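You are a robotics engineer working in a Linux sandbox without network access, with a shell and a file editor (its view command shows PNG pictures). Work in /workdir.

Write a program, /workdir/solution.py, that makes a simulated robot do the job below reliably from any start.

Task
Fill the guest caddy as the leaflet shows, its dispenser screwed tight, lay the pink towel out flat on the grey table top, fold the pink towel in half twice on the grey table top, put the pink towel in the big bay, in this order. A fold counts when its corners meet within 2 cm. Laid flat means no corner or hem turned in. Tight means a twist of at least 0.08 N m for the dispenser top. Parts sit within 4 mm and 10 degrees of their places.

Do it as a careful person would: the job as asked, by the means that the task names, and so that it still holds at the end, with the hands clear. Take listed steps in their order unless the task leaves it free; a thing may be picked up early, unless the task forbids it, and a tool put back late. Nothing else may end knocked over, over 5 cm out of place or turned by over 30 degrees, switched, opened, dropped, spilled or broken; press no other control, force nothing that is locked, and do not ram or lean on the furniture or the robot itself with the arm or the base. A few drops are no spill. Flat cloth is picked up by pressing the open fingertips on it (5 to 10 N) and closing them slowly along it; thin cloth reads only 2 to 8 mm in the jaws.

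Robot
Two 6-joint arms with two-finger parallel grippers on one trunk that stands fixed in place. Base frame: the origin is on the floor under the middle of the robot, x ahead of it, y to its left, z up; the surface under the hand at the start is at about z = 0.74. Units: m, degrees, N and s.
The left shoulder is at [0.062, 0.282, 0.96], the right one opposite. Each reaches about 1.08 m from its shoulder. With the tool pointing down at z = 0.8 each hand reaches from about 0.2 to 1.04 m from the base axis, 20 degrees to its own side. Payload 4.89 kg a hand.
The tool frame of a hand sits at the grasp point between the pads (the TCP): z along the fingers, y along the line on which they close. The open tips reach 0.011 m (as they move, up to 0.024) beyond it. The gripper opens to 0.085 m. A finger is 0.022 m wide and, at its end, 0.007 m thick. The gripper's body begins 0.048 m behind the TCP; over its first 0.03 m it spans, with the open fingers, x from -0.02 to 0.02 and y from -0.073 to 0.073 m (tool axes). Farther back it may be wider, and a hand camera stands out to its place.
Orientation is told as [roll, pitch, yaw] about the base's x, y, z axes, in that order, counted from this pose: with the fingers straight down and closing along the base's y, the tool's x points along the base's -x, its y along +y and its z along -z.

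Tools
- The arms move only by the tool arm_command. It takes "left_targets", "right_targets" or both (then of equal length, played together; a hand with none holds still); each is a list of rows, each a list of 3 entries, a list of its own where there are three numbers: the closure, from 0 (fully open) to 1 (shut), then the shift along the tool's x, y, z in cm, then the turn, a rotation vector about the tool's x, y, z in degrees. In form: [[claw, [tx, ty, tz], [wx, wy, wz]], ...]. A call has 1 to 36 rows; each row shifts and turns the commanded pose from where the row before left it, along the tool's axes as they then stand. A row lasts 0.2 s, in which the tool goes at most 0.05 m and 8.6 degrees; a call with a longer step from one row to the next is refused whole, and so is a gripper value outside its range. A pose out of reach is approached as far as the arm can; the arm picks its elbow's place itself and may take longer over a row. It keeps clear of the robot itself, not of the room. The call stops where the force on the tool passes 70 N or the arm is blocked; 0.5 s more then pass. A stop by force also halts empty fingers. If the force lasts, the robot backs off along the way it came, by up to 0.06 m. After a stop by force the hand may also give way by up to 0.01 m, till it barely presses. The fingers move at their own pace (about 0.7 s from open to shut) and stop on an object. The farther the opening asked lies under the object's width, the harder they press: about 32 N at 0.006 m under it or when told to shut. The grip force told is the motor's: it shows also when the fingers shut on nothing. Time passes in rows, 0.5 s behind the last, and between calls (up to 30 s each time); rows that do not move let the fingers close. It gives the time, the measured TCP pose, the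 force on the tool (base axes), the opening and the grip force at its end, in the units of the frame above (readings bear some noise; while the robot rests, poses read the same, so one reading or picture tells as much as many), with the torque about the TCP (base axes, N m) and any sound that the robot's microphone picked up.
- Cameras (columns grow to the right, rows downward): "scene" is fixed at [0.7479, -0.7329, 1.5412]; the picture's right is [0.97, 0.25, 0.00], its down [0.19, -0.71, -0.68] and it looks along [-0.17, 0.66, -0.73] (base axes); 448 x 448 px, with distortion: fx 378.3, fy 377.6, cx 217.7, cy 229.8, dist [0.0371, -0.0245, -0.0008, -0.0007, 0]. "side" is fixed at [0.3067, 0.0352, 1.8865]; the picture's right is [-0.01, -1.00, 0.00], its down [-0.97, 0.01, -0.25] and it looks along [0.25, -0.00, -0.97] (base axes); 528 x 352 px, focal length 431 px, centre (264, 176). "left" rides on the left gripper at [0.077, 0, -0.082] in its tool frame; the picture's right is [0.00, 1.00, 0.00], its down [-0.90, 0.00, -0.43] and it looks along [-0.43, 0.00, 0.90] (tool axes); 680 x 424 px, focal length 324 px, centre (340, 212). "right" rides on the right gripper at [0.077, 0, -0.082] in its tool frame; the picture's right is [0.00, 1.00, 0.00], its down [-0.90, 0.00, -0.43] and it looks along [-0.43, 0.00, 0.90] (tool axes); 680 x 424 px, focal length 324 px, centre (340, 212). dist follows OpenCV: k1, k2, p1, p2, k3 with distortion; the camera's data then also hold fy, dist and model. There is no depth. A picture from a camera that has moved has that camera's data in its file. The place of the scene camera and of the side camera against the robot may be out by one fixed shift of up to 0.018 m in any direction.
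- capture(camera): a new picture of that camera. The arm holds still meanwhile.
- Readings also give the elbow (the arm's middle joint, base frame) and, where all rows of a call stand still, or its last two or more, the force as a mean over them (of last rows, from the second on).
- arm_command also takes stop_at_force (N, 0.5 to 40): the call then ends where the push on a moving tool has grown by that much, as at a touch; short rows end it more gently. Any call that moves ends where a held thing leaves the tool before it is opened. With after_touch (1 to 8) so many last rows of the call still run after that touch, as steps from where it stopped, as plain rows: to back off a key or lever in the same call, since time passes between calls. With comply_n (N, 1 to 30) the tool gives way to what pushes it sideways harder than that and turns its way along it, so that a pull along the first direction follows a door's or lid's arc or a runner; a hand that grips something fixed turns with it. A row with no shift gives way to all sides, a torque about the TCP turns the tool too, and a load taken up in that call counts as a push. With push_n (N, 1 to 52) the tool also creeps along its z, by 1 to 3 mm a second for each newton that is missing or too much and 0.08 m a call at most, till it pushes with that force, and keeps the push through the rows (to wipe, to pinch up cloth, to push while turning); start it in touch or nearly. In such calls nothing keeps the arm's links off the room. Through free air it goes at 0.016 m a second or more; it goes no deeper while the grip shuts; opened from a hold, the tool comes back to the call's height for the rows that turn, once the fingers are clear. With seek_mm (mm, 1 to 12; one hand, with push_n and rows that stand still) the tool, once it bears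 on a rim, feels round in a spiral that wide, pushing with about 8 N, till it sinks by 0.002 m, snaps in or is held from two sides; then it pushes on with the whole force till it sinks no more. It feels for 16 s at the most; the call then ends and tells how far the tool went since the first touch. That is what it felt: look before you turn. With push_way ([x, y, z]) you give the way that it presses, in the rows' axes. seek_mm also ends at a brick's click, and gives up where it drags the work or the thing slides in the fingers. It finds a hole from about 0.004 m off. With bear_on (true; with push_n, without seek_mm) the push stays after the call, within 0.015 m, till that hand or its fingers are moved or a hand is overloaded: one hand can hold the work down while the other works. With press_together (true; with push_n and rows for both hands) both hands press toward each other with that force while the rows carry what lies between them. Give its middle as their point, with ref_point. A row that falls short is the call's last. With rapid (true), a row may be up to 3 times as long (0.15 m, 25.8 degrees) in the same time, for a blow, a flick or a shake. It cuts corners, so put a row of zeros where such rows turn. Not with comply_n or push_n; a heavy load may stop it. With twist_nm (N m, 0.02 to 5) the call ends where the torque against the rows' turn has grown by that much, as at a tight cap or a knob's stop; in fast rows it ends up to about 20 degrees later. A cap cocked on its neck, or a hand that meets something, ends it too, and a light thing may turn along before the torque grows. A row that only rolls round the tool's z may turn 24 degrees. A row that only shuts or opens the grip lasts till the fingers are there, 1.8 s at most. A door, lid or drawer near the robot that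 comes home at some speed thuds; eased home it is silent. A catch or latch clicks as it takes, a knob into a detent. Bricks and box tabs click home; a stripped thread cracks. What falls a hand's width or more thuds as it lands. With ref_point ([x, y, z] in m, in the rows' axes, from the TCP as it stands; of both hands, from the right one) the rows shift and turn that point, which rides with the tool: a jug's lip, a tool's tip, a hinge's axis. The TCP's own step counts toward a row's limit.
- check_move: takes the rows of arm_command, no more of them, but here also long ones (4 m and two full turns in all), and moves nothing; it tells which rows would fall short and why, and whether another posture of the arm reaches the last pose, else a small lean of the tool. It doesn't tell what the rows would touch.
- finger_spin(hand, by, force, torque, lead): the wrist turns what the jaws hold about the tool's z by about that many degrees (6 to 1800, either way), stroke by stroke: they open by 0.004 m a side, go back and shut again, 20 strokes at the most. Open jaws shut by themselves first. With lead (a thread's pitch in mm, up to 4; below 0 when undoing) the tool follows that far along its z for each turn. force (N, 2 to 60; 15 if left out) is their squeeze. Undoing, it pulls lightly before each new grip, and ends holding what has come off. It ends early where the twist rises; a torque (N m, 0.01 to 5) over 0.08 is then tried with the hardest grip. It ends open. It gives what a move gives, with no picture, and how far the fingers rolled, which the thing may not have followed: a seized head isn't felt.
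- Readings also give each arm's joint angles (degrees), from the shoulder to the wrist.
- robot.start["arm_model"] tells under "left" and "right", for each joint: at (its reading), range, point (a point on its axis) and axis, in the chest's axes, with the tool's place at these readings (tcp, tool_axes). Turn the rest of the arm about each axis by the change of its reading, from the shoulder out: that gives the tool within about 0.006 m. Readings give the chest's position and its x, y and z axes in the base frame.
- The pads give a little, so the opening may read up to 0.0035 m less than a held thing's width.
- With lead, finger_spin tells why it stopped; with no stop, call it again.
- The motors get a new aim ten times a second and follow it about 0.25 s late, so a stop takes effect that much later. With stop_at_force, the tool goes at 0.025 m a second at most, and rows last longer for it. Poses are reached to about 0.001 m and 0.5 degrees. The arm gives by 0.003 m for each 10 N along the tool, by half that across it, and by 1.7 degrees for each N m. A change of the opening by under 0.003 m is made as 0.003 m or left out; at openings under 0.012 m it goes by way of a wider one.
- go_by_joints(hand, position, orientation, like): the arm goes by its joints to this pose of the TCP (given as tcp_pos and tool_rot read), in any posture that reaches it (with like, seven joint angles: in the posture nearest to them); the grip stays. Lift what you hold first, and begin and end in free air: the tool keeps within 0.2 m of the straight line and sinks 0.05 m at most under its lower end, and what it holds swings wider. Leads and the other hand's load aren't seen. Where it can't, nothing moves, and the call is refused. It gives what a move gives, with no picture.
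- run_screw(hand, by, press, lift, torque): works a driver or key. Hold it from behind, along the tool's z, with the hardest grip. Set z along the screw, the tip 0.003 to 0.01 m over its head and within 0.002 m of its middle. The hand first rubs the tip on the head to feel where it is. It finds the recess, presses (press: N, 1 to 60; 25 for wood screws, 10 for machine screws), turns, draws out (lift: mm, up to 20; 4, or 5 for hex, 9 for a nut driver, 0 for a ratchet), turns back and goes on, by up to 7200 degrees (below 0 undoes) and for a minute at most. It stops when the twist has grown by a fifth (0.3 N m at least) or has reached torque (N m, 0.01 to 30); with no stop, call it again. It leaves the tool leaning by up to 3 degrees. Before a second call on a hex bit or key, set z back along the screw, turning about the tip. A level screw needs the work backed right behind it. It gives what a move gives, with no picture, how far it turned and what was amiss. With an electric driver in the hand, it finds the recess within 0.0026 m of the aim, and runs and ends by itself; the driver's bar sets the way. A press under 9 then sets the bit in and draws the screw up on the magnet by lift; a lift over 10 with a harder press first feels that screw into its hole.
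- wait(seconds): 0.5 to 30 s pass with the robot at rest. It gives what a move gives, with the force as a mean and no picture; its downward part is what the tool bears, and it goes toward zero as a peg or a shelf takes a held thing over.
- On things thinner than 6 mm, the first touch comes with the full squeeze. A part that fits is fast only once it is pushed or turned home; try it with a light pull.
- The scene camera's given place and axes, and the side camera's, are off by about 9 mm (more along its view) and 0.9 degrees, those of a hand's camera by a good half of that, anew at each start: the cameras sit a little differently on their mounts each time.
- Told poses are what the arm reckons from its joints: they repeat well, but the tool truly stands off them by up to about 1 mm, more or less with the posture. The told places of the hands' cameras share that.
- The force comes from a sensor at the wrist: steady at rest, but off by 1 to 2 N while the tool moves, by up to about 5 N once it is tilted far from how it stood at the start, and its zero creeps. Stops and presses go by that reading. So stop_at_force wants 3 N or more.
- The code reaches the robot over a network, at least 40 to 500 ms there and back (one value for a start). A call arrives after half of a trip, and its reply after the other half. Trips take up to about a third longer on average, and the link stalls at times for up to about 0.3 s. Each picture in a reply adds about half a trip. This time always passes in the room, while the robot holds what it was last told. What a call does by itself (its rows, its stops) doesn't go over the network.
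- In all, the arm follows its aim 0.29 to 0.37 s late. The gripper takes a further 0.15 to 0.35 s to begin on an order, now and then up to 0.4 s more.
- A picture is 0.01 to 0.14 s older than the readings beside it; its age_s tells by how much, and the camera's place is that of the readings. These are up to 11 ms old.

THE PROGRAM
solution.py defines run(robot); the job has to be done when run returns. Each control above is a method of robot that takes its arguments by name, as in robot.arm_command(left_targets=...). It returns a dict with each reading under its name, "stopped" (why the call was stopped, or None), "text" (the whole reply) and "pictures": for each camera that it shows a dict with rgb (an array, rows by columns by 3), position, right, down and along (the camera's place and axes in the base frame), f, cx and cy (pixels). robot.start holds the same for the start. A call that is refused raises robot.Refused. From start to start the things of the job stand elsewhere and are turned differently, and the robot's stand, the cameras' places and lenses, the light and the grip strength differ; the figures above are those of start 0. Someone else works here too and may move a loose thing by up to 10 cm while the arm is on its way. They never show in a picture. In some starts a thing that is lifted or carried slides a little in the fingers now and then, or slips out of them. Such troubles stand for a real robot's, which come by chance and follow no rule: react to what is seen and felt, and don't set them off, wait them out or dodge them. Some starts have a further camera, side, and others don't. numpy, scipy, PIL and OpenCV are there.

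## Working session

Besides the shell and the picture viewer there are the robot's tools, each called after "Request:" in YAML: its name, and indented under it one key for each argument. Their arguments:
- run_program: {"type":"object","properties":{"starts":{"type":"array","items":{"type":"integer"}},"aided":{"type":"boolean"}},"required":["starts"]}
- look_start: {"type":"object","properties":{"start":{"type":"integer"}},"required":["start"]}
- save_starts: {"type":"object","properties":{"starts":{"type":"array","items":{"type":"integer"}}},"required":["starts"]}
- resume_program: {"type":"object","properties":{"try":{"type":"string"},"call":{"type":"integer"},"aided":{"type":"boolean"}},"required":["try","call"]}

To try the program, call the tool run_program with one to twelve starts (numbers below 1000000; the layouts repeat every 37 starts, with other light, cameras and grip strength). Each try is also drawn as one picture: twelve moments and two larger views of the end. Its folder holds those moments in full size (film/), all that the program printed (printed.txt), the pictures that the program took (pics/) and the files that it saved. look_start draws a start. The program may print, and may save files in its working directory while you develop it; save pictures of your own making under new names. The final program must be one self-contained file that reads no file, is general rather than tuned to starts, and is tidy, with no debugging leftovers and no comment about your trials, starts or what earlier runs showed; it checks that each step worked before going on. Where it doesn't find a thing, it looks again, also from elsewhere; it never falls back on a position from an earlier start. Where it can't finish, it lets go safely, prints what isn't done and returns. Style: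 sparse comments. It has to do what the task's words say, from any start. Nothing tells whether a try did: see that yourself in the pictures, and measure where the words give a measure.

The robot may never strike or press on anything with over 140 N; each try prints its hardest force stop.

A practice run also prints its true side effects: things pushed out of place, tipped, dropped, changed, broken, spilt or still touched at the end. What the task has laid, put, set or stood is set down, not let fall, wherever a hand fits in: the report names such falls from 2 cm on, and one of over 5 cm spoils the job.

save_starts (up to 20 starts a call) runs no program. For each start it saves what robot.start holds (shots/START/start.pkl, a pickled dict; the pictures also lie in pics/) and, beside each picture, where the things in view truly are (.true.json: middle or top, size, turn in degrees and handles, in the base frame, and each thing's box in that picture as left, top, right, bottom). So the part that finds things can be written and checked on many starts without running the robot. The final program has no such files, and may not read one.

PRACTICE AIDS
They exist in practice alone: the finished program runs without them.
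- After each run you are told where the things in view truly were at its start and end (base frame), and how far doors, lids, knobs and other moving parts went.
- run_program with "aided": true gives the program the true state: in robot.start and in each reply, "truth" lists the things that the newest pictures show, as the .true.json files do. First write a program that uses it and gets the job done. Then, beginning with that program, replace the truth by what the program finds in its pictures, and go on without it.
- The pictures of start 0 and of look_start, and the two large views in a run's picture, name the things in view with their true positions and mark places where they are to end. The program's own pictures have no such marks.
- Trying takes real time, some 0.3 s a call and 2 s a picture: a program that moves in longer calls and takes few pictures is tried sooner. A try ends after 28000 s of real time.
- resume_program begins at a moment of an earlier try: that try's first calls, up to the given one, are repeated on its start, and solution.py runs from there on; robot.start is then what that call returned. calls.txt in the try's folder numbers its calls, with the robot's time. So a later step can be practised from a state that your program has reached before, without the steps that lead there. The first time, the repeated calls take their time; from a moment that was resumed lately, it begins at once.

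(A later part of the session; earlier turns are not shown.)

View /workdir/v/a.png

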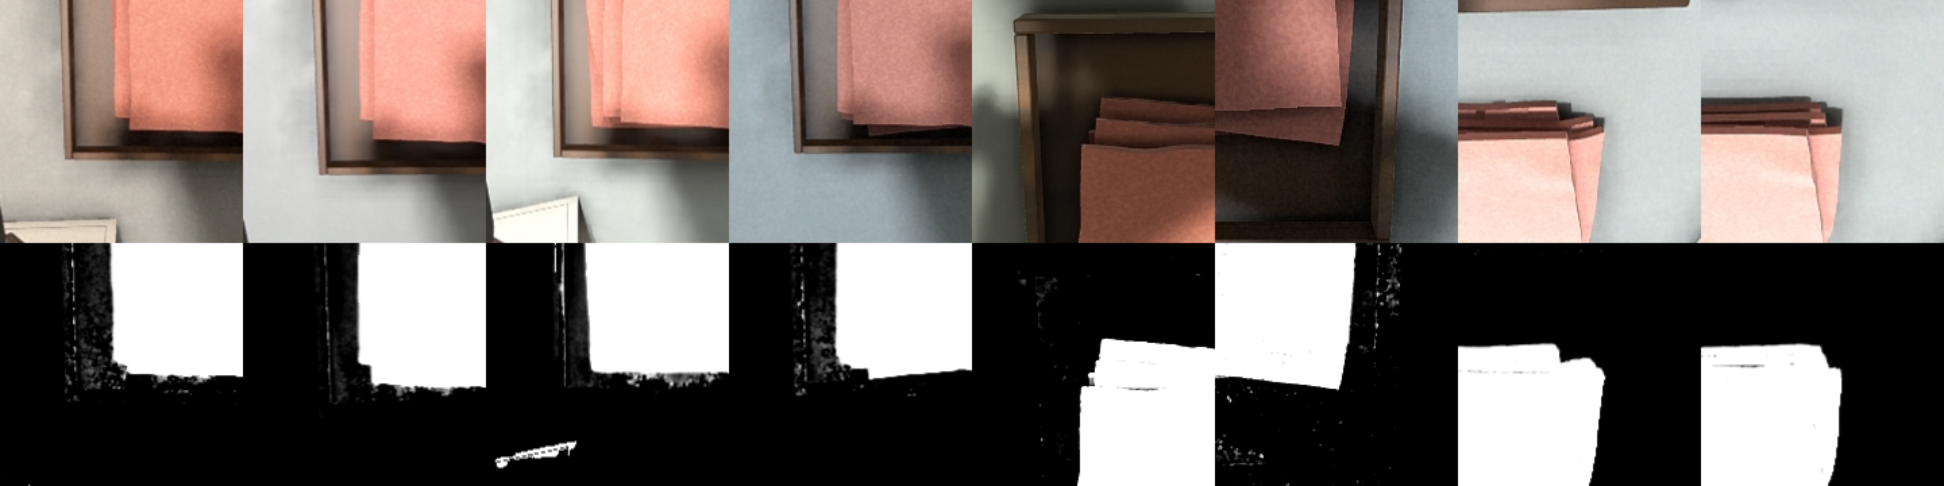

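```bash
cd /workdir; wc -l src/*; cat src/a_base.py src/a_dbg.py src/b_arm.py
```

```text
    97 src/a_base.py
    51 src/a_dbg.py
   184 src/b_arm.py
   279 src/c_view.py
    50 src/d_models.py
   157 src/d_search.py
   150 src/e_room.py
   186 src/f_job.py
   237 src/g_fill.py
   120 src/g_outline.py
   375 src/h_towel.py
   179 src/i_fold.py
    38 src/j_run.py
    16 src/x_all.py
    38 src/x_f1.py
    23 src/x_fold.py
     1 src/x_k.py
    18 src/x_probe.py
    18 src/x_state.py
    20 src/x_towel.py
  2237 total
import functools
import itertools
import math

import cv2
import numpy as np
from scipy.ndimage import gaussian_filter1d, median_filter, minimum_filter1d
from scipy.spatial import ConvexHull

DOWN = np.diag([-1.0, 1.0, -1.0])
UP = np.array([0.0, 0.0, 1.0])
TABLE = 0.74


def vec(*a):
    return np.array(a, float)


def unit(v):
    v = np.asarray(v, float)
    return v / (np.linalg.norm(v) + 1e-12)


def norm(v):
    return float(np.linalg.norm(v))


def rot(v):
    """Rotation matrix of a rotation vector in degrees."""
    return cv2.Rodrigues(np.radians(np.asarray(v, float)))[0]


def rotvec(R):
    return np.degrees(cv2.Rodrigues(R)[0].ravel())


def rz(a):
    return rot([0, 0, a])


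def heading(a):
    return vec(math.cos(math.radians(a)), math.sin(math.radians(a)), 0)


def bearing(v):
    return math.degrees(math.atan2(v[1], v[0]))


def wrap(a, period=360.0):
    return (a + period / 2) % period - period / 2


def at(p, z):
    return vec(p[0], p[1], z)


def tool(yaw=0.0, pitch=0.0, roll=0.0):
    """Tool axes: fingers down, then rolled, pitched and turned about the base axes."""
    return rz(yaw) @ rot([0, pitch, 0]) @ rot([roll, 0, 0]) @ DOWN


def yaw_of(R):
    """The yaw of tool axes, whichever way they lean."""
    return math.degrees(math.atan2(-R[1, 0] - R[0, 1], R[1, 1] - R[0, 0]))


def angle(a, b):
    return math.degrees(math.acos(np.clip(unit(a) @ unit(b), -1, 1)))


class Pose:
    def __init__(self, p, R=None):
        self.p, self.R = np.array(p, float), np.eye(3) if R is None else R

    def __call__(self, *x):
        return np.asarray(x[0] if len(x) == 1 else x, float) @ self.R.T + self.p

    def __matmul__(self, other):
        return Pose(self(other.p), self.R @ other.R)

    def __add__(self, shift):
        return Pose(self.p + shift, self.R)

    def inverse(self):
        return Pose(-self.R.T @ self.p, self.R.T)

    @property
    def yaw(self):
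        return bearing(self.R[:, 0])

    @property
    def tilt(self):
        return angle(self.R[:, 2], UP)


class Failed(Exception):
    """A step did not work."""

import time, pickle
from scipy.spatial.transform import Rotation
T0 = time.time()
_LOG = open('log.txt', 'w')
TRUTH = {}
NOW = [0.0]
NAMES = {'bottle': 'square dispenser bottle', 'jar': 'round guest jar', 'lid': 'wooden jar lid', 'holder': 'oblong soap holder', 'soap': 'yellow guest soap', 'pump': 'dispenser top', 'caddy': 'guest caddy'}
def _f(x):
    if isinstance(x, np.ndarray): return str(np.round(x, 1 if np.abs(x).max() > 3 else 3).tolist()).replace(' ', '')
    return '%.3f' % x if isinstance(x, (float, np.floating)) else x
def log(*a):
    print('%4.0f' % NOW[0], *[_f(x) for x in a], file=_LOG, flush=True)
def show(B, tag, h, goal=None):
    NOW[0] = B.reply['time_s']
    log(tag, h.side[0], h.p if goal is None else 'off ' + str(((h.p - goal) * 1000).round(1)), 'yaw %.0f' % yaw_of(h.R), 'F', h.force.round(1), 'gap %.1f' % (h.gap * 1000), (B.reply['stopped'] or '')[:160])
_N = [0]
def keep(job, hand, reply):
    NOW[0] = job.body.reply['time_s']
    t = {t['name']: t for t in reply.get('truth', [])}
    TRUTH.clear(); TRUTH.update(t)
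    p = dict(reply['pictures'][hand.side]); p['png'] = cv2.imencode('.png', p.pop('rgb'))[1]
    p.update(tag=_N[0], cam=hand.side, truth=t, tool=(hand.p, hand.R, hand.gap), time=NOW[0], fix=(hand.mount['fix'].p, hand.mount['fix'].R, hand.mount.get('grey')),
             parts={n: (q.p, q.R) for n, q in list(job.room.parts.items()) + [(k, getattr(job.room, k)) for k in ('caddy', 'board', 'leaflet')] if q})
    with open('views.pkl', 'ab') as f: pickle.dump(p, f)
    log('pic', _N[0], hand.side[0]); _N[0] += 1
def err(name, pose):
    t = TRUTH.get(NAMES[name])
    if not t: return ''
    s = CADDY if name == 'caddy' else SHAPES[name]
    return 'err %s tilt %.0f/%s' % (((pose((s.low + s.high) / 2) - t['centre']) * 1000).round(1), pose.tilt, t['tilt'])
V = {}
def towel_truth(tag=''):
    t = TRUTH.get('pink towel')
    if t:
        c = np.array(t['own_corners'])
        log('  T' + tag, c, t['lies_open'], t['top_z'], 'sides', np.array([norm(c[i] - c[(i + 1) % 4]) for i in range(4)]))
def towel_log(o):
    towel_truth()
    pose, half = o.box()
    log('  O', pose.p[:2], '%.1f' % pose.yaw, 2 * half, 'area %.3f' % o.share, 'whole' if o.whole else 'cut', 'FLAT' if o.is_flat() else '', ' '.join('%s:%.1f' % (_f(c.tip[:2]), c.fault) for c in o.corners if c.fault < 3))
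def peek(job):
    r = job.robot.capture(camera='scene')
    TRUTH.clear(); TRUTH.update({t['name']: t for t in r.get('truth', [])}); towel_truth('p')
def keep_start(robot):
    pickle.dump({k: v for k, v in robot.start.items() if k not in ('pictures', 'truth', 'text')}, open('start.pkl', 'wb'))
def which(p):
    t = TRUTH.get('pink towel')
    if not t: return -2
    d = np.linalg.norm((np.array(t['own_corners']) - p)[:, :2], axis=1)
    return d.argmin() if d.min() < 0.02 else -1


FELL_SHORT = 'it fell short'


def tip_reach(gap):
    """How far the finger tips stand beyond the TCP at an opening."""
    return float(np.interp(gap, [0, 0.021, 0.0425, 0.059, 0.072, 0.0852], [0.0244, 0.0246, 0.0227, 0.0193, 0.016, 0.0114]))


def claw_for(gap):
    return float(np.clip(1 - gap / 0.0852, 0, 1))


def distance(a, b):
    """The free distance between two sets of balls."""
    return (np.linalg.norm(a[:, None, :3] - b[:, :3], axis=2) - a[:, 3:] - b[:, 3]).min()


class Hand:
    """Latest readings and the kinematics of one arm."""

    def __init__(self, side, start):
        self.side = side
        self.sign = 1 if side == 'left' else -1
        self.claw, self.held, self.bite = 0.0, None, None
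        self.mount = {'fix': Pose([0, 0, 0]), 'known': False}
        model = start['arm_model'][side]
        chest, axes = vec(*start['chest position']), np.array(start['chest axes']).T
        used = [k for k, a in enumerate(model['axis']) if norm(a) > 0.5]
        self.used = used
        self.q0 = np.array(model['at'])[used]
        self.limits = np.array(model['range'])[used]
        self.points = np.array(model['point'])[used] @ axes.T + chest
        self.axes = np.array([unit(axes @ model['axis'][k]) for k in used])
        self.read(start)
        self.p0, self.R0 = self.p, self.R

    def read(self, reply):
        s = self.side
        roll, pitch, yaw = reply[s + '_tool_rot']
        self.p, self.R = vec(*reply[s + '_tcp_pos']), tool(yaw, pitch, roll)
        self.force = vec(*reply.get(s + '_mean force', reply[s + '_ft_force']))
        self.torque = vec(*reply[s + '_torque'])
        self.gap = reply[s + '_finger_gap']
        self.q = np.array(reply[s + '_joint angles'])[self.used]

    @property
    def pose(self):
        return Pose(self.p, self.R)

    def chain(self, q):
        R, t = np.eye(3), np.zeros(3)
        points, axes = [], []
        for a, c, dq in zip(self.axes, self.points, q - self.q0):
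            points.append(R @ c + t)
            axes.append(R @ a)
            J = rot(a * dq)
            R, t = R @ J, R @ (c - J @ c) + t
        return R @ self.p0 + t, R @ self.R0, np.array(points), np.array(axes)

    def swing(self, p):
        return bearing(p - self.points[0]) - bearing(self.p0 - self.points[0])

    @functools.lru_cache(64)
    def solve(self, pose):
        """The joint angles and the joints' places for a pose, or None."""
        q = self.q0.copy()
        swing = self.swing(pose(0, 0, -0.24))
        q[0] += swing * self.axes[0, 2]
        q[5] = wrap(q[5] + (yaw_of(pose.R) - yaw_of(self.R0) - swing) * self.axes[5, 2])
        for _ in range(14):
            p, R, points, axes = self.chain(q)
            e = np.hstack([pose.p - p, 0.3 * np.radians(rotvec(pose.R @ R.T))])
            if norm(e) < 1e-3:
                return q, points
            J = np.hstack([np.cross(axes, p - points), 0.3 * axes]).T
            dq = np.degrees(J.T @ np.linalg.solve(J @ J.T + 1e-4 * np.eye(6), e))
            q += dq * min(1, 25 / (np.abs(dq).max() + 1e-9))
        return None

    def reaches(self, pose):
        """Whether the arm takes this pose with ease, its wrist clear of the table and of the trunk."""
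        solved = self.solve(pose)
        if not solved or pose.p[0] < 0.22:
            return False
        q, points = solved
        return bool((q > self.limits[:, 0] + 6).all() and (q < self.limits[:, 1] - 6).all() and q[2] > 20
                    and abs(q[4] - 90) < 68 and points[3, 2] > TABLE + 0.09 and norm((points[5] - points[0])[:2]) > 0.225)

    def balls(self, pose):
        """Balls (x, y, z, radius) that cover the hand, the wrist and the forearm at a pose."""
        balls = [(*pose(p), r) for *p, r in ((0, 0, -0.24, 0.06), (0, 0, -0.16, 0.05), (0, -0.035, -0.075, 0.04), (0, 0.035, -0.075, 0.04),
                                             (0.075, 0, -0.087, 0.035), (0, 0, -0.01, 0.035))]
        solved = self.solve(pose)
        if solved:
            elbow, first, second = solved[1][2:5]
            balls += [(*p, 0.06) for p in (second, first, 0.75 * first + 0.25 * elbow, 0.5 * (first + elbow))]
        return np.array(balls)

    def eased(self, p, R, axis=None):
        """These tool axes, leaned as little as the arm needs to reach p."""
        if axis is None:
            axis = unit(np.cross(UP, p - self.points[0]))
        for lean in (0, 12, -12, 24, -24, 36, -36, 48, -48):
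            if self.reaches(Pose(p, rot(axis * lean) @ R)):
                return rot(axis * lean) @ R
        raise Failed('a pose is out of reach')

    def sweep(self, start, goal, shares):
        """Poses between two others, turning the way round that the wrist allows."""
        yaws = [wrap(yaw_of(q.R) - self.swing(q.p)) + self.swing(q.p) for q in (start, goal)]
        ends = [rz(-y) @ q.R for y, q in zip(yaws, (start, goal))]
        spin = rotvec(ends[1] @ ends[0].T)
        return [Pose(start.p + t * (goal.p - start.p), rz(yaws[0] + t * (yaws[1] - yaws[0])) @ rot(t * spin) @ ends[0]) for t in shares]


class Body:
    """Both arms: turns lists of way points (position, axes, claw) into rows."""

    def __init__(self, robot):
        self.robot = robot
        self.left, self.right = Hand('left', robot.start), Hand('right', robot.start)
        self.reply = robot.start

    def call(self, name, **args):
        try:
            self.reply = getattr(self.robot, name)(**args)
        except self.robot.Refused as refusal:
            raise Failed(f'the robot refused ({refusal})') from None
        self.left.read(self.reply)
        self.right.read(self.reply)
        return self.reply

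    def apart(self, poses):
        """The free distance between the arms; a hand without a pose stands where it is."""
        return distance(*(h.balls(poses.get(h, h.pose)) for h in (self.left, self.right)))

    def rows(self, paths, step, turn):
        state = {h: (h.p, h.R, h.claw) for h in paths}
        rows = {h: [] for h in paths}
        for k in range(len(next(iter(paths.values())))):
            legs, n = {}, 1
            for h, path in paths.items():
                p, R, claw = state[h]
                goal = tuple(path[k]) + (None,) * (3 - len(path[k]))
                state[h] = tuple(old if new is None else new for old, new in zip(state[h], goal))
                legs[h] = (state[h][0] - p, R, rotvec(R.T @ state[h][1]))
                n = max(n, math.ceil(norm(legs[h][0]) / step), math.ceil(norm(legs[h][2]) / turn))
            for h, (shift, R, spin) in legs.items():
                for _ in range(n):
                    rows[h].append([float(state[h][2]), (R.T @ shift * 100 / n).tolist(), (spin / n).tolist()])
                    R = R @ rot(spin / n)
        return rows

    def play(self, paths, step=0.048, turn=8.4, **options):
        """Run way points for one or both hands; returns why it stopped, or None."""
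        rows = self.rows(paths, step, turn)
        poses = {h: h.pose for h in paths}
        least = min(0.015, self.apart(poses) - 0.005)
        for k, row in enumerate(zip(*rows.values())):
            poses = {h: q @ Pose(vec(*r[1]) / 100, rot(r[2])) for (h, q), r in zip(poses.items(), row)}
            if (len(rows[next(iter(rows))]) - k) % 2 and self.apart(poses) < least:
                raise Failed('the arms would meet')
        for k in range(0, len(next(iter(rows.values()))), 36):
            part = {h.side + '_targets': r[k:k + 36] for h, r in rows.items()}
            reply = self.call('arm_command', **part, **options)
            for h, r in rows.items():
                h.claw = r[k:k + 36][-1][0]
            if reply['stopped']:
                return reply['stopped']
        if not options and any(norm(h.p - q.p) > 0.03 for h, q in poses.items()):
            log('SHORT', [(h.p - q.p).round(3) for h, q in poses.items()], reply['text'][:900])  #D
            return FELL_SHORT
        return None

    def go(self, hand, *path, **options):
        return self.play({hand: path}, **options)

    def roll(self, hand, by, rate, **options):
        """Turn the wrist clockwise, by at most this rate in a row; returns why it stopped, or None."""
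        n = math.ceil(abs(by) / rate)
        rows = [[hand.claw, [0, 0, 0], [0, 0, by / n]]] * n
        return self.call('arm_command', **{hand.side + '_targets': rows}, **options)['stopped']
```

```bash
cd /workdir; cat src/c_view.py src/d_models.py src/d_search.py
```

```text
# Hue (degrees in log chroma against the table), its spread, the least and the most saturation.
COLOURS = {
    'green': (-147, 24, 0.075, 9),
    'yellow': (-84, 11, 0.09, 9),
    'board': (-56, 9, 0.2, 9),
    'wood': (-35, 11, 0.11, 9),
    'pink': (-12, 9, 0.2, 9),
    'metal': (-45, 24, 0.04, 0.3),
    'blue': (150, 25, 0.2, 9),
}


def ramp(x, low, high):
    return np.clip((x - low) / (high - low), 0, 1)


def sample(image, uv):
    """Bilinear values of an image at an array of pixel positions."""
    flat = uv.reshape(-1, 2).astype(np.float32)
    n = len(flat)
    flat = np.resize(flat, (n // 1024 + 1, 1024, 2))
    out = cv2.remap(image, flat, None, cv2.INTER_LINEAR, borderMode=cv2.BORDER_CONSTANT)
    return out.reshape((-1,) + image.shape[2:])[:n].reshape(uv.shape[:-1] + image.shape[2:])


CAMERA = Pose([0.077, 0, -0.082], rot([0, -25.4, 0]) @ rz(90))


class View:
    """One picture of a hand camera; mount is that camera's shared correction."""

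    def __init__(self, picture, mount, hand, gap):
        self.told = hand @ CAMERA
        self.mount, self.hand, self.gap = mount, hand, gap
        self.f, self.centre = picture['f'], vec(picture['cx'] - 0.5, picture['cy'] - 0.5)
        logs = np.log(cv2.GaussianBlur(picture['rgb'].astype(np.float32), (0, 0), 0.7) + 8)
        self.size = logs.shape[1::-1]
        self.light = logs.mean(axis=2)
        chroma = np.dstack([logs[..., 0] - logs[..., 1], logs[..., 2] - logs[..., 1]])
        some = chroma[::3, ::3][(self.light[::3, ::3] > 4.2) & (self.light[::3, ::3] < 5.5)]
        counts = np.histogram2d(*some.T, bins=41, range=[[-0.205, 0.205]] * 2)[0]
        grey = np.unravel_index(cv2.GaussianBlur(counts, (0, 0), 1).argmax(), counts.shape)
        self.chroma = chroma - np.float32(mount.setdefault('grey', (vec(*grey) - 20) * 0.01))
        self.saturation, hue = cv2.cartToPolar(self.chroma[..., 0], self.chroma[..., 1], angleInDegrees=True)
        self.hue, self.burnt = hue, ramp(logs[..., 0], math.log(215), math.log(252))
        self.maps = {}
        self.update()

    def update(self):
        self.pose = self.told @ self.mount['fix']
        self.eye = self.pose.p
        self.clear = np.zeros(self.size[::-1], np.float32)
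        self.clear[3:-3, 3:-3] = 1
        for piece in finger_outlines(self.gap):
            hull = cv2.convexHull(self.project(self.hand(piece)).astype(np.int32))
            cv2.fillConvexPoly(self.clear, hull, 0)
            cv2.polylines(self.clear, [hull], True, 0, 11 if self.mount['known'] else 45)

    def project(self, points, pose=None):
        pose = pose or self.pose
        q = (points - pose.p) @ pose.R
        return q[..., :2] * (self.f / np.maximum(q[..., 2:], 0.01)) + self.centre

    def ground(self, uv, z):
        """Where the rays of these pixels meet the level z."""
        uv = (np.asarray(uv, float) - self.centre) / self.f
        rays = np.concatenate([uv, np.ones_like(uv[..., :1])], axis=-1) @ self.pose.R.T
        return self.eye + rays * ((z - self.eye[2]) / np.minimum(rays[..., 2:], -0.05))

    def colour(self, name):
        if name not in self.maps:
            hue, spread, least, most = COLOURS[name]
            off = np.abs((self.hue - hue + 180) % 360 - 180)
            self.maps[name] = (ramp(off, 1.6 * spread, 0.8 * spread) * ramp(self.saturation, 0.6 * least, 1.4 * least)
                               * ramp(self.saturation, 1.2 * most, 0.8 * most) * ramp(self.light, 3.2, 3.6)).astype(np.float32)
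            if name == 'pink':
                red, blue = self.chroma[..., 0], self.chroma[..., 1]
                self.maps[name][(self.burnt > 0) & (red - blue > 0.14 - 0.095 * self.burnt) & (red > 0.12 - 0.115 * self.burnt)
                                & (np.abs(blue + 0.091) < 0.079)] = 1
        return self.maps[name]

    def features(self, name):
        """Brightness, chroma and the share of one colour, in one image."""
        if (name,) not in self.maps:
            self.maps[name,] = np.dstack([self.light, self.chroma, self.colour(name)])
        return self.maps[name,]

    def ridges(self):
        """For eight directions, how near each pixel is to an edge that faces that way."""
        if 'ridges' not in self.maps:
            image = np.dstack([self.light, 1.5 * cv2.GaussianBlur(self.chroma, (0, 0), 0.8)])
            gx, gy = (cv2.Sobel(image, -1, *d, scale=0.25) for d in ((1, 0), (0, 1)))
            xx, yy, xy = ((a * b).sum(axis=2) for a, b in ((gx, gx), (gy, gy), (gx, gy)))
            power = xx + yy + 1e-9
            strength = power / (power + 0.1 ** 2) * self.clear
            maps = []
            for a in np.arange(8) * np.pi / 4:
                facing = (((xx - yy) * math.cos(a) + 2 * xy * math.sin(a)) / power).clip(0) ** 2
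                maps.append(cv2.blur(cv2.dilate(strength * facing, np.ones((3, 3), np.uint8)), (3, 3)))
            self.maps['ridges'] = np.array(maps)
        return self.maps['ridges']

    def sees(self, points):
        return sample(self.clear, self.project(points)) > 0.9


def finger_outlines(gap):
    """Convex outlines of what the gripper's own camera sees of it, in tool axes."""
    tip, y = tip_reach(gap), gap / 2
    pieces = []
    for s in (-1, 1):
        pad = [(y, tip), (y + 0.008, tip), (y + 0.014, tip - 0.02), (y, tip - 0.04), (y + 0.018, tip - 0.04)]
        link = [(y, tip - 0.038), (y + 0.022, tip - 0.038), (0.075, -0.055), (max(0, y - 0.025), -0.055)]
        pieces.append(np.array([(x, s * a, z) for x in (-0.011, 0.011) for a, z in pad]))
        pieces.append(np.array([(x, s * a, z) for x in (-0.016, 0.016) for a, z in link]))
    return pieces


def ring(radius, z=0.0, x=0.0, y=0.0, n=28):
    a = np.arange(n) * 2 * np.pi / n
    return np.c_[x + radius * np.cos(a), y + radius * np.sin(a), np.full(n, z)]


def frame(hx, hy, z=0.0, r=0.0, x=0.0, y=0.0):
    """A rectangle of half sizes hx, hy with corners of radius r, anticlockwise."""
    out = []
    for k, (sx, sy) in enumerate(((1, 1), (-1, 1), (-1, -1), (1, -1))):
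        for a in np.linspace(90 * k, 90 * k + 90, 4 if r else 1):
            out.append(vec(x + sx * (hx - r), y + sy * (hy - r), z) + r * heading(a))
    return np.array(out)


def resample(loop, spacing, along=(0, 0, 0)):
    """Points and tangents on a closed polyline, evenly spaced as seen along a direction."""
    closed = np.vstack([loop, loop[:1]])
    steps = np.diff(closed, axis=0)
    lengths = np.linalg.norm(steps - np.outer(steps @ along, along), axis=1) + 1e-9
    ends = np.cumsum(lengths)
    n = max(6, int(ends[-1] / spacing))
    s = (np.arange(n) + 0.5) * ends[-1] / n
    k = np.searchsorted(ends, s)
    tangents = steps[k] / lengths[k, None]
    return closed[k + 1] - tangents * (ends[k] - s)[:, None], tangents


class Shape:
    """A thing as convex pieces, with rims (loop, step in brightness outward) on its top."""

    def __init__(self, colour, pieces, rims=(), spacing=0.003, trust=1.0):
        self.colour, self.spacing, self.trust = colour, spacing, trust
        self.pieces = [np.vstack(p) for p in pieces]
        self.points = np.vstack(self.pieces)
        self.low, self.high = self.points.min(axis=0), self.points.max(axis=0)
        self.middle = self.points.mean(axis=0)
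        self.planes = [np.unique(ConvexHull(p).equations.round(5), axis=0) for p in self.pieces]
        self.rims = [resample(loop, spacing) + (step,) for loop, step in rims]

    def distance(self, points):
        """About how near the nearest of these points (own axes) comes."""
        near = points[((points > self.low - 0.03) & (points < self.high + 0.03)).all(axis=1)]
        if not len(near):
            return 0.03
        return min((near @ planes[:, :3].T + planes[:, 3]).max(axis=1).min() for planes in self.planes)

    def hides(self, points, eye):
        """Which points (own axes) lie behind the shape as seen from the eye."""
        hidden = np.zeros(len(points), bool)
        for planes in self.planes:
            start = points @ planes[:, :3].T + planes[:, 3] + 0.0006
            slope = (eye - points) @ planes[:, :3].T
            t = -start / np.where(np.abs(slope) < 1e-9, 1e-9, slope)
            enter = np.where(slope < 0, t, 0).max(axis=1)
            hidden |= np.maximum(enter, 0) < np.minimum(np.where(slope >= 0, t, 1).min(axis=1), 1)
        return hidden

    def edges(self, view, pose):
        """Visible edge points (own axes), their outward normals in the picture, and their kind."""
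        eye = pose.inverse()(view.eye)
        found = []
        for piece in self.pieces:
            order = cv2.convexHull(view.project(pose(piece)).astype(np.float32), returnPoints=False)[:, 0]
            points, tangents = resample(piece[order], self.spacing, unit(eye - piece[0]))
            found.append((points, tangents, np.full(len(points), 2)))
        for points, tangents, step in self.rims:
            if eye[2] - points[0, 2] > 0.25 * norm(eye - points[0]):
                found.append((points, -tangents, np.full(len(points), step)))
        points, tangents, kinds = (np.concatenate(x) for x in zip(*found))
        uv = view.project(pose(points))
        along = view.project(pose(points + tangents * 0.001)) - uv
        normals = along[:, ::-1] * [1, -1] / (np.linalg.norm(along, axis=1, keepdims=True) + 1e-9)
        keep = (sample(view.clear, uv) > 0.9) & ~self.hides(points, eye)
        return points[keep], uv[keep], normals[keep], kinds[keep]


def match_edges(shape, pose, view, reach, others=()):
    """For each visible edge point of the model, the best edge in the picture within reach pixels."""
    points, uv, normals, kinds = shape.edges(view, pose)
    for other, place in others:
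        back = place.inverse()
        keep = ~other.hides(back(pose(points)), back(view.eye))
        points, uv, normals, kinds = points[keep], uv[keep], normals[keep], kinds[keep]
    if len(points) < 4:
        return None
    zoom = max(1.0, 0.24 / norm(pose(points[0]) - view.eye))
    wide, reach = reach > 10, reach * zoom
    t = np.arange(-2 * math.ceil(reach) - 2, 2 * math.ceil(reach) + 3) * 0.5
    line = uv[:, None] + normals[:, None] * t[:, None]
    side = normals[:, None, ::-1] * [1.2, -1.2]
    image = view.features(shape.colour)
    profile = (sample(image, line + side) + sample(image, line - side)) / 2
    step, t = profile[:, 4:] - profile[:, :-4], t[2:-2]
    polarity = np.where(np.abs(kinds) == 1, kinds, 0)[:, None]
    light = np.where(polarity != 0, np.maximum(step[..., 0] * polarity, 0), np.abs(step[..., 0]))
    outline = (kinds == 2)[:, None]
    strength = (np.where(outline, 0.5, 1) * light + 1.5 * np.hypot(step[..., 1], step[..., 2])
                - np.where(outline, 0.3, 0) * step[..., 3]).clip(0)
    if wide:
        strength = (-0.5 * step[..., 3] * outline).clip(0)
    strength *= sample(view.clear, line[:, 2:-2]) > 0.9
    best = (np.sqrt(strength) * np.exp(-0.5 * (t / (1.2 * reach)) ** 2)).argmax(axis=1).clip(1, len(t) - 2)
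    rows = np.arange(len(best))
    for _ in range(2):
        best = (best + np.array([strength[rows, best + d] for d in (-1, 0, 1)]).argmax(axis=0) - 1).clip(1, len(t) - 2)
    a, b, c = (strength[rows, best + d] for d in (-1, 0, 1))
    offset = t[best] + 0.5 * (0.5 * (a - c) / np.minimum(a - 2 * b + c, -1e-6)).clip(-1, 1)
    trust = np.where(kinds == 2, shape.trust, 1)
    return points, uv + normals * offset[:, None], normals / zoom, b ** 2 / (b ** 2 + 0.1 ** 2) * trust, offset / zoom, trust


def fit(shape, pose, views, reaches, loose, others=(), axes=np.eye(3), mount=None):
    """Move a model until its edges lie on those of the pictures.

    loose is the pose's expected error along and about the axes; with mount, that camera's place is fitted too.
    """
    scale = np.array(tuple(loose) + ((0.005,) * 3 + (0.6,) * 3 if mount else ()))
    middle = pose(shape.middle)
    first = mount['fix'] if mount else None

    def unpack(x):
        x = x * scale
        turn = rot(axes @ x[3:6])
        moved = Pose(middle + turn @ (pose.p - middle) + axes @ x[:3], turn @ pose.R)
        return moved, first @ Pose(x[6:9], rot(x[9:])) if mount else None

    def residuals(x, matches):
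        moved, fix = unpack(x)
        return np.concatenate([((v.project(moved(m[0]), v.told @ fix if v.mount is mount else None) - m[1]) * m[2]).sum(1)
                               for v, m in matches])

    x = np.zeros(len(scale))
    for reach in reaches:
        matches = [(v, match_edges(shape, unpack(x)[0], v, reach, others)) for v in views]
        matches = [(v, m) for v, m in matches if m]
        if not matches:
            break
        weight = np.concatenate([m[3] for _, m in matches])
        r = residuals(x, matches)
        J = np.array([residuals(x + 0.01 * e, matches) - r for e in np.eye(len(x))]).T / 0.01
        dx = np.zeros(len(x))
        for _ in range(5):
            w = 0.25 * weight / (1 + ((r + J @ dx) / (0.3 * reach)) ** 2) ** 2 / max(1, reach / 3) ** 2
            dx = -np.linalg.solve(J.T @ (J * w[:, None]) + np.eye(len(x)), J.T @ (w * r) + x)
        x = x + dx
        if mount:
            mount['fix'] = unpack(x)[1]
            for v in views:
                v.update()
    return unpack(x)[0]


def support(shape, pose, views, others=()):
    """The share of the model's visible edges that the pictures bear out."""
    matches = [m for m in (match_edges(shape, pose, v, 2, others) for v in views) if m]
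    if not matches:
        return 0.0
    weight, offset, trust = (np.concatenate([m[k] for m in matches]) for k in (3, 4, 5))
    return float((weight * np.exp(-0.5 * offset ** 2)).sum() / (trust.sum() + 8))


# Models stand on z = 0 with their long side along x. The pump's z = 0 is its collar's lower edge, x its spout.
WELL_Y, FLOOR = 0.0967, 0.006
WELL_X = {'bottle': 0.0944, 'jar': 0.0141, 'holder': -0.0769}
BAY_Y = -0.0442


def block(hx, hy, low, high, r=0.0, bevel=0.0, y=0.0):
    levels = [(low, bevel), (low + 0.3 * bevel, 0.3 * bevel), (low + bevel, 0),
              (high - bevel, 0), (high - 0.3 * bevel, 0.3 * bevel), (high, bevel)]
    return [frame(hx - d, hy - d, z, r and max(r - d, 0.0005), y=y) for z, d in (levels if bevel else levels[::5])]


def rod(radius, low, high, x=0.0, y=0.0, n=28):
    return [ring(radius, z, x, y, n) for z in (low, high)]


CADDY = Shape('wood', [block(0.13, 0.0958, 0, 0.0293, y=-0.0442), block(0.13, 0.046, 0, 0.0153, y=0.094)],
              [(frame(0.1235, 0.0893, 0.0293, y=-0.0442), 0),
               (frame(0.0265, 0.0265, 0.0153, x=WELL_X['bottle'], y=WELL_Y), 0),
               (ring(0.0285, 0.0153, WELL_X['jar'], WELL_Y), 0),
               (frame(0.0435, 0.0295, 0.0153, x=WELL_X['holder'], y=WELL_Y), 0)], 0.008)
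WALLS = Shape('wood', [block(0.13, 0.046, 0, 0.0153, y=0.094), block(0.13, 0.14, 0, FLOOR)]
              + [block(0.13, 0.0035, 0, 0.0293, y=y) for y in (-0.1365, 0.0481)]
              + [[p + (x, 0, 0) for p in block(0.0035, 0.0958, 0, 0.0293, y=-0.0442)] for x in (-0.1265, 0.1265)])
EASEL = Shape('metal', [[np.array([(x, y, z) for y in (-0.21, 0.21) for x, z in ((0, 0), (0.153, 0.265), (0.2, 0))])]])
BOARD = Shape('board', [block(0.16, 0.085, 0, 0.0085)], spacing=0.006)
POST = Shape('board', [rod(0.011, 0, 0.085, 0.1, 0.045, 12)])
SPOUT = Shape('metal', [[p @ rot([0, 90, 0]).T + [0, 0, 0.0377] for p in rod(0.0031, 0.009, 0.032, n=10)]], spacing=0.0015)
SHAPES = {
    'bottle': Shape('green', [block(0.025, 0.025, 0, 0.0797, 0.005, 0.005), rod(0.0119, 0.078, 0.091)],
                    [(ring(0.0119, 0.091), -1), (ring(0.0085, 0.091), 1)], trust=0.7),
    'pump': Shape('metal', [rod(0.0159, 0, 0.0167, n=20), rod(0.0041, 0.016, 0.032, n=10), rod(0.0096, 0.0315, 0.0428, n=16),
                            SPOUT.pieces, rod(0.0028, -0.0607, 0.001, n=10)], spacing=0.0025),
    'jar': Shape('green', [rod(0.027, 0, 0.06)], [(ring(0.027, 0.06), -1), (ring(0.0234, 0.06), 1)], trust=0.7),
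    'lid': Shape('wood', [rod(0.0269, 0.0074, 0.0134), rod(0.0073, 0.0124, 0.029, n=16), rod(0.022, 0, 0.008)],
                 [(ring(0.025, 0.0134), 0), (ring(0.0058, 0.029), 0)]),
    'holder': Shape('green', [block(0.0418, 0.0278, 0, 0.022, 0.0074)], [(frame(0.0388, 0.0248, 0.022, 0.0045), 1)]),
    'soap': Shape('yellow', [block(0.0353, 0.0214, 0, 0.03, 0.006, 0.005)]),
}
# The ways a part may lie: its turn from upright, and the yaw after which it looks the same.
RESTS = {
    'bottle': [((0, 0, 0), 90), ((0, 90, 0), 360)],
    'pump': [((103, 0, 0), 360), ((-103, 0, 0), 360)],
    'jar': [((0, 0, 0), 1), ((0, 90, 0), 360)],
    'lid': [((0, 0, 0), 1)],
    'holder': [((0, 0, 0), 180)],
    'soap': [((0, 0, 0), 180), ((90, 0, 0), 180)],
}

MIDDLE = {'bottle': 0.045, 'pump': 0.012, 'jar': 0.03, 'lid': 0.012, 'holder': 0.011, 'soap': 0.015}


def lattice(low, high, step):
    xs, ys = (np.arange(a, b + 1e-9, step) for a, b in zip(low, high))
    return np.dstack(np.meshgrid(xs, ys, indexing='ij'))


def colour_map(views, colour, cells, z):
    """The mean share of a colour that the views show at these places on the level z."""
    points = np.dstack([cells, np.full(cells.shape[:2], z)])
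    total, weight = 0, 0.3
    for v in views:
        uv = v.project(points)
        w = sample(v.clear, uv) * ((v.eye[2] - z) / np.linalg.norm(points - v.eye, axis=2)) ** 4
        total, weight = total + w * sample(v.colour(colour), uv), weight + w
    return np.float32(total / weight)


def peaks(heat, cells, apart, least, most):
    heat, found = heat.copy(), []
    while len(found) < most and heat.max() > least:
        found.append(cells[np.unravel_index(heat.argmax(), heat.shape)])
        heat[np.linalg.norm(cells - found[-1], axis=2) < apart] = 0
    return found


def best_views(views, p, n):
    """The views that show the place p and its surroundings best."""
    around = p + np.vstack([ring(0.04, n=8), ring(0.015, 0.03, n=4)])
    rated = [(v.sees(around).mean() ** 2 * unit(v.eye - p)[2] / norm(v.eye - p), k) for k, v in enumerate(views)]
    return [views[k] for rate, k in sorted(rated, reverse=True)[:n] if rate > 0.3]


def slide(shape, pose, views, shifts):
    """How well the model's edges and colour fit the pictures at each of these shifts."""
    total, count = np.zeros(len(shifts)), 30
    middle = pose(shape.middle)
    for v in views:
        _, uv, normals, kinds = shape.edges(v, pose)
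        moves = v.project(middle + shifts) - v.project(middle)
        width, height = v.size
        base = np.rint(moves) @ [1, width]

        def look(image, places, layer=0):
            index = (np.rint(places) @ [1, width] + layer * width * height)[None] + base[:, None]
            return image.take(index.astype(int), mode='clip').sum(axis=1)

        facing = np.rint(np.arctan2(normals[:, 1], normals[:, 0]) * 8 / np.pi) % 8
        uv_out, out = uv[kinds == 2], 3 * normals[kinds == 2]
        colour = v.colour(shape.colour)
        total += look(v.ridges(), uv, facing) + 0.5 * (look(colour, uv_out - out) - look(colour, uv_out + out))
        count += len(uv)
    return total / count


def guesses(name, spot, views, span=0.027):
    """Likely poses of a part near a spot, with their scores."""
    shape, found = SHAPES[name], []
    shifts = lattice((-span, -span), (span, span), 0.003).reshape(-1, 2) @ np.eye(2, 3)
    for turn, period in RESTS[name]:
        best = (0, None)
        for yaw in range(0, period, 10):
            R = rz(yaw) @ rot(turn)
            z = TABLE + 0.004 - (shape.points @ R[2]).min()
            pose = Pose(at(spot - R[:2, 2] * MIDDLE[name], z), R)
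            scores = slide(shape, pose, views, shifts)
            if scores.max() > best[0]:
                best = (scores.max(), Pose(pose.p + shifts[scores.argmax()], R))
        if best[1]:
            found.append(best)
    return found


def find_slab(views, shape, low, high):
    """The rough pose of the caddy or the board, from its colour."""
    cells = lattice(low, high, 0.005)
    share = colour_map(views, shape.colour, cells, TABLE + 0.7 * shape.high[2])
    best = (0.3, None)
    for yaw in range(-24, 25, 3):
        beyond = (np.abs(lattice((-0.22, -0.22), (0.22, 0.22), 0.005) @ rz(yaw)[:2, :2]) - shape.high[:2]).max(axis=2)
        inside, outside = (beyond < 0) & (beyond > -0.05), (beyond > 0) & (beyond < 0.025)
        heat = cv2.filter2D(share, -1, inside / inside.sum() - outside / outside.sum(), borderType=cv2.BORDER_CONSTANT)
        if heat.max() > best[0]:
            best = (heat.max(), Pose(at(cells[np.unravel_index(heat.argmax(), heat.shape)], TABLE), rz(yaw)))
    return best[1]


def find_leaflet(views, low, high):
    """The middle of the leaflet's foot, from the bright margin along its foot and sides."""
    feet = lattice(low, high, 0.006).reshape(-1, 2) @ np.eye(2, 3) + TABLE * UP
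    slope = vec(0.5, 0, 0.866)
    edge = [(vec(0, y, 0), slope * 0.005, vec(-0.006, 0, 0)) for y in np.linspace(-0.19, 0.19, 12)]
    edge += [(slope * d + (0, s * 0.21, 0), vec(0, -s * 0.005, 0), vec(0, s * 0.007, 0))
             for s in (-1, 1) for d in (0.02, 0.05, 0.08, 0.11)]
    pairs = np.array([(p + inward, p + outward) for p, inward, outward in edge])
    best = (0.25, None)
    for yaw in np.arange(-21, 22, 3):
        total, count = 0, 8
        for v in views:
            uv = v.project(feet[:, None, None] + pairs @ rz(yaw).T)
            light, seen = sample(v.light, uv), sample(v.clear, uv).min(axis=2)
            pale = sample(v.saturation, uv[:, :, 0]) < 0.15
            total = total + (seen * pale * ramp(light[..., 0] - light[..., 1], 0.02, 0.15)).sum(axis=1)
            count = count + 0.5 * seen.sum(axis=1) + 3
        scores = total / count
        if scores.max() > best[0]:
            best = (scores.max(), Pose(feet[scores.argmax()] - 0.005 * heading(yaw), rz(yaw)))
    return best[1]


def fit_leaning(pose, views, others):
    """Fit the lying pump, which leans in many ways, from several first poses."""
    shape, across = SHAPES['pump'], unit(np.cross(UP, pose.R[:, 2]))
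    starts = [Pose(pose.p, rot(across * a) @ pose.R @ rz(b)) for a, b in ((0, 0), (-14, 0), (16, 0), (0, 20), (0, -20))]
    fits = [fit(shape, q, views, (7, 5, 4, 3, 2), (0.008, 0.008, 0.004, 8, 8, 10), others) for q in starts]
    return max(fits, key=lambda q: support(shape, q, views, others))


def fit_standing(pose, views, others):
    """Fit the upright pump, whichever way its spout points."""
    shape, loose = SHAPES['pump'], (0.003, 0.003, 0.002, 3, 3, 8)
    pose = fit(shape, pose, views, (8, 5, 3), loose, others)
    turned = [Pose(pose.p, pose.R @ rz(a)) for a in range(0, 360, 4)]
    pose = max(turned, key=lambda q: support(SPOUT, q, views) + 0.08 * (q is turned[0]))
    return fit(shape, pose, views, (4, 3, 2), loose, others)


def fit_resting(name, pose, views, level, others):
    """Fit a part on the assumption that it rests on a level surface."""
    shape = SHAPES[name]
    for reaches in ((8, 6, 4), (3, 2)):
        if name == 'pump':
            R = rot(unit(np.cross(UP, pose.R[:, 2])) * (102.7 - pose.tilt)) @ pose.R
            low = (shape.pieces[0] @ R[2]).min()
            axes, loose = np.c_[unit(at(R[:, 2], 0)), unit(np.cross(UP, R[:, 2])), UP], (0.005, 0.005, 0.0005, 2, 0.7, 6)
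            R = max((R @ rz(a) for a in range(-24, 25, 8)), key=lambda Q: support(shape, Pose(pose.p, Q), views[-1:]))
        else:
            k = np.abs(pose.R[2]).argmax()
            axis = pose.R[:, k] * np.sign(pose.R[2, k])
            R = rot(unit(np.cross(axis, UP)) * angle(axis, UP)) @ pose.R
            low = (shape.points @ R[2]).min()
            axes, loose = np.eye(3), (0.005, 0.005, 0.0005, 0.3, 0.3, 6)
        p = pose(0, 0, MIDDLE[name]) - R[:, 2] * MIDDLE[name]
        pose = fit(shape, Pose(at(p, level - low), R), views, reaches, loose, others, axes)
    return pose


def fit_held(name, pose, view):
    """Fit a part in the jaws, where it may have slid or swung."""
    shape, hand = SHAPES[name], view.hand
    pads, across = hand(0, 0, 0.012), hand.R[:, 1]
    starts = [pose] + [pose + d * unit(across * across[2] - UP) for d in (0.007, 0.014)]
    starts += [Pose(pads, rot(across * a)) @ (pose + -pads) for a in (12, -12)]
    fits = [fit(shape, q, [view], (10, 6, 4, 2), (0.003, 0.0005, 0.002, 0.7, 4, 0.7), axes=hand.R) for q in starts]
    return max(fits, key=lambda q: support(shape, q, [view]) + 0.07 * (q is fits[0]))
```

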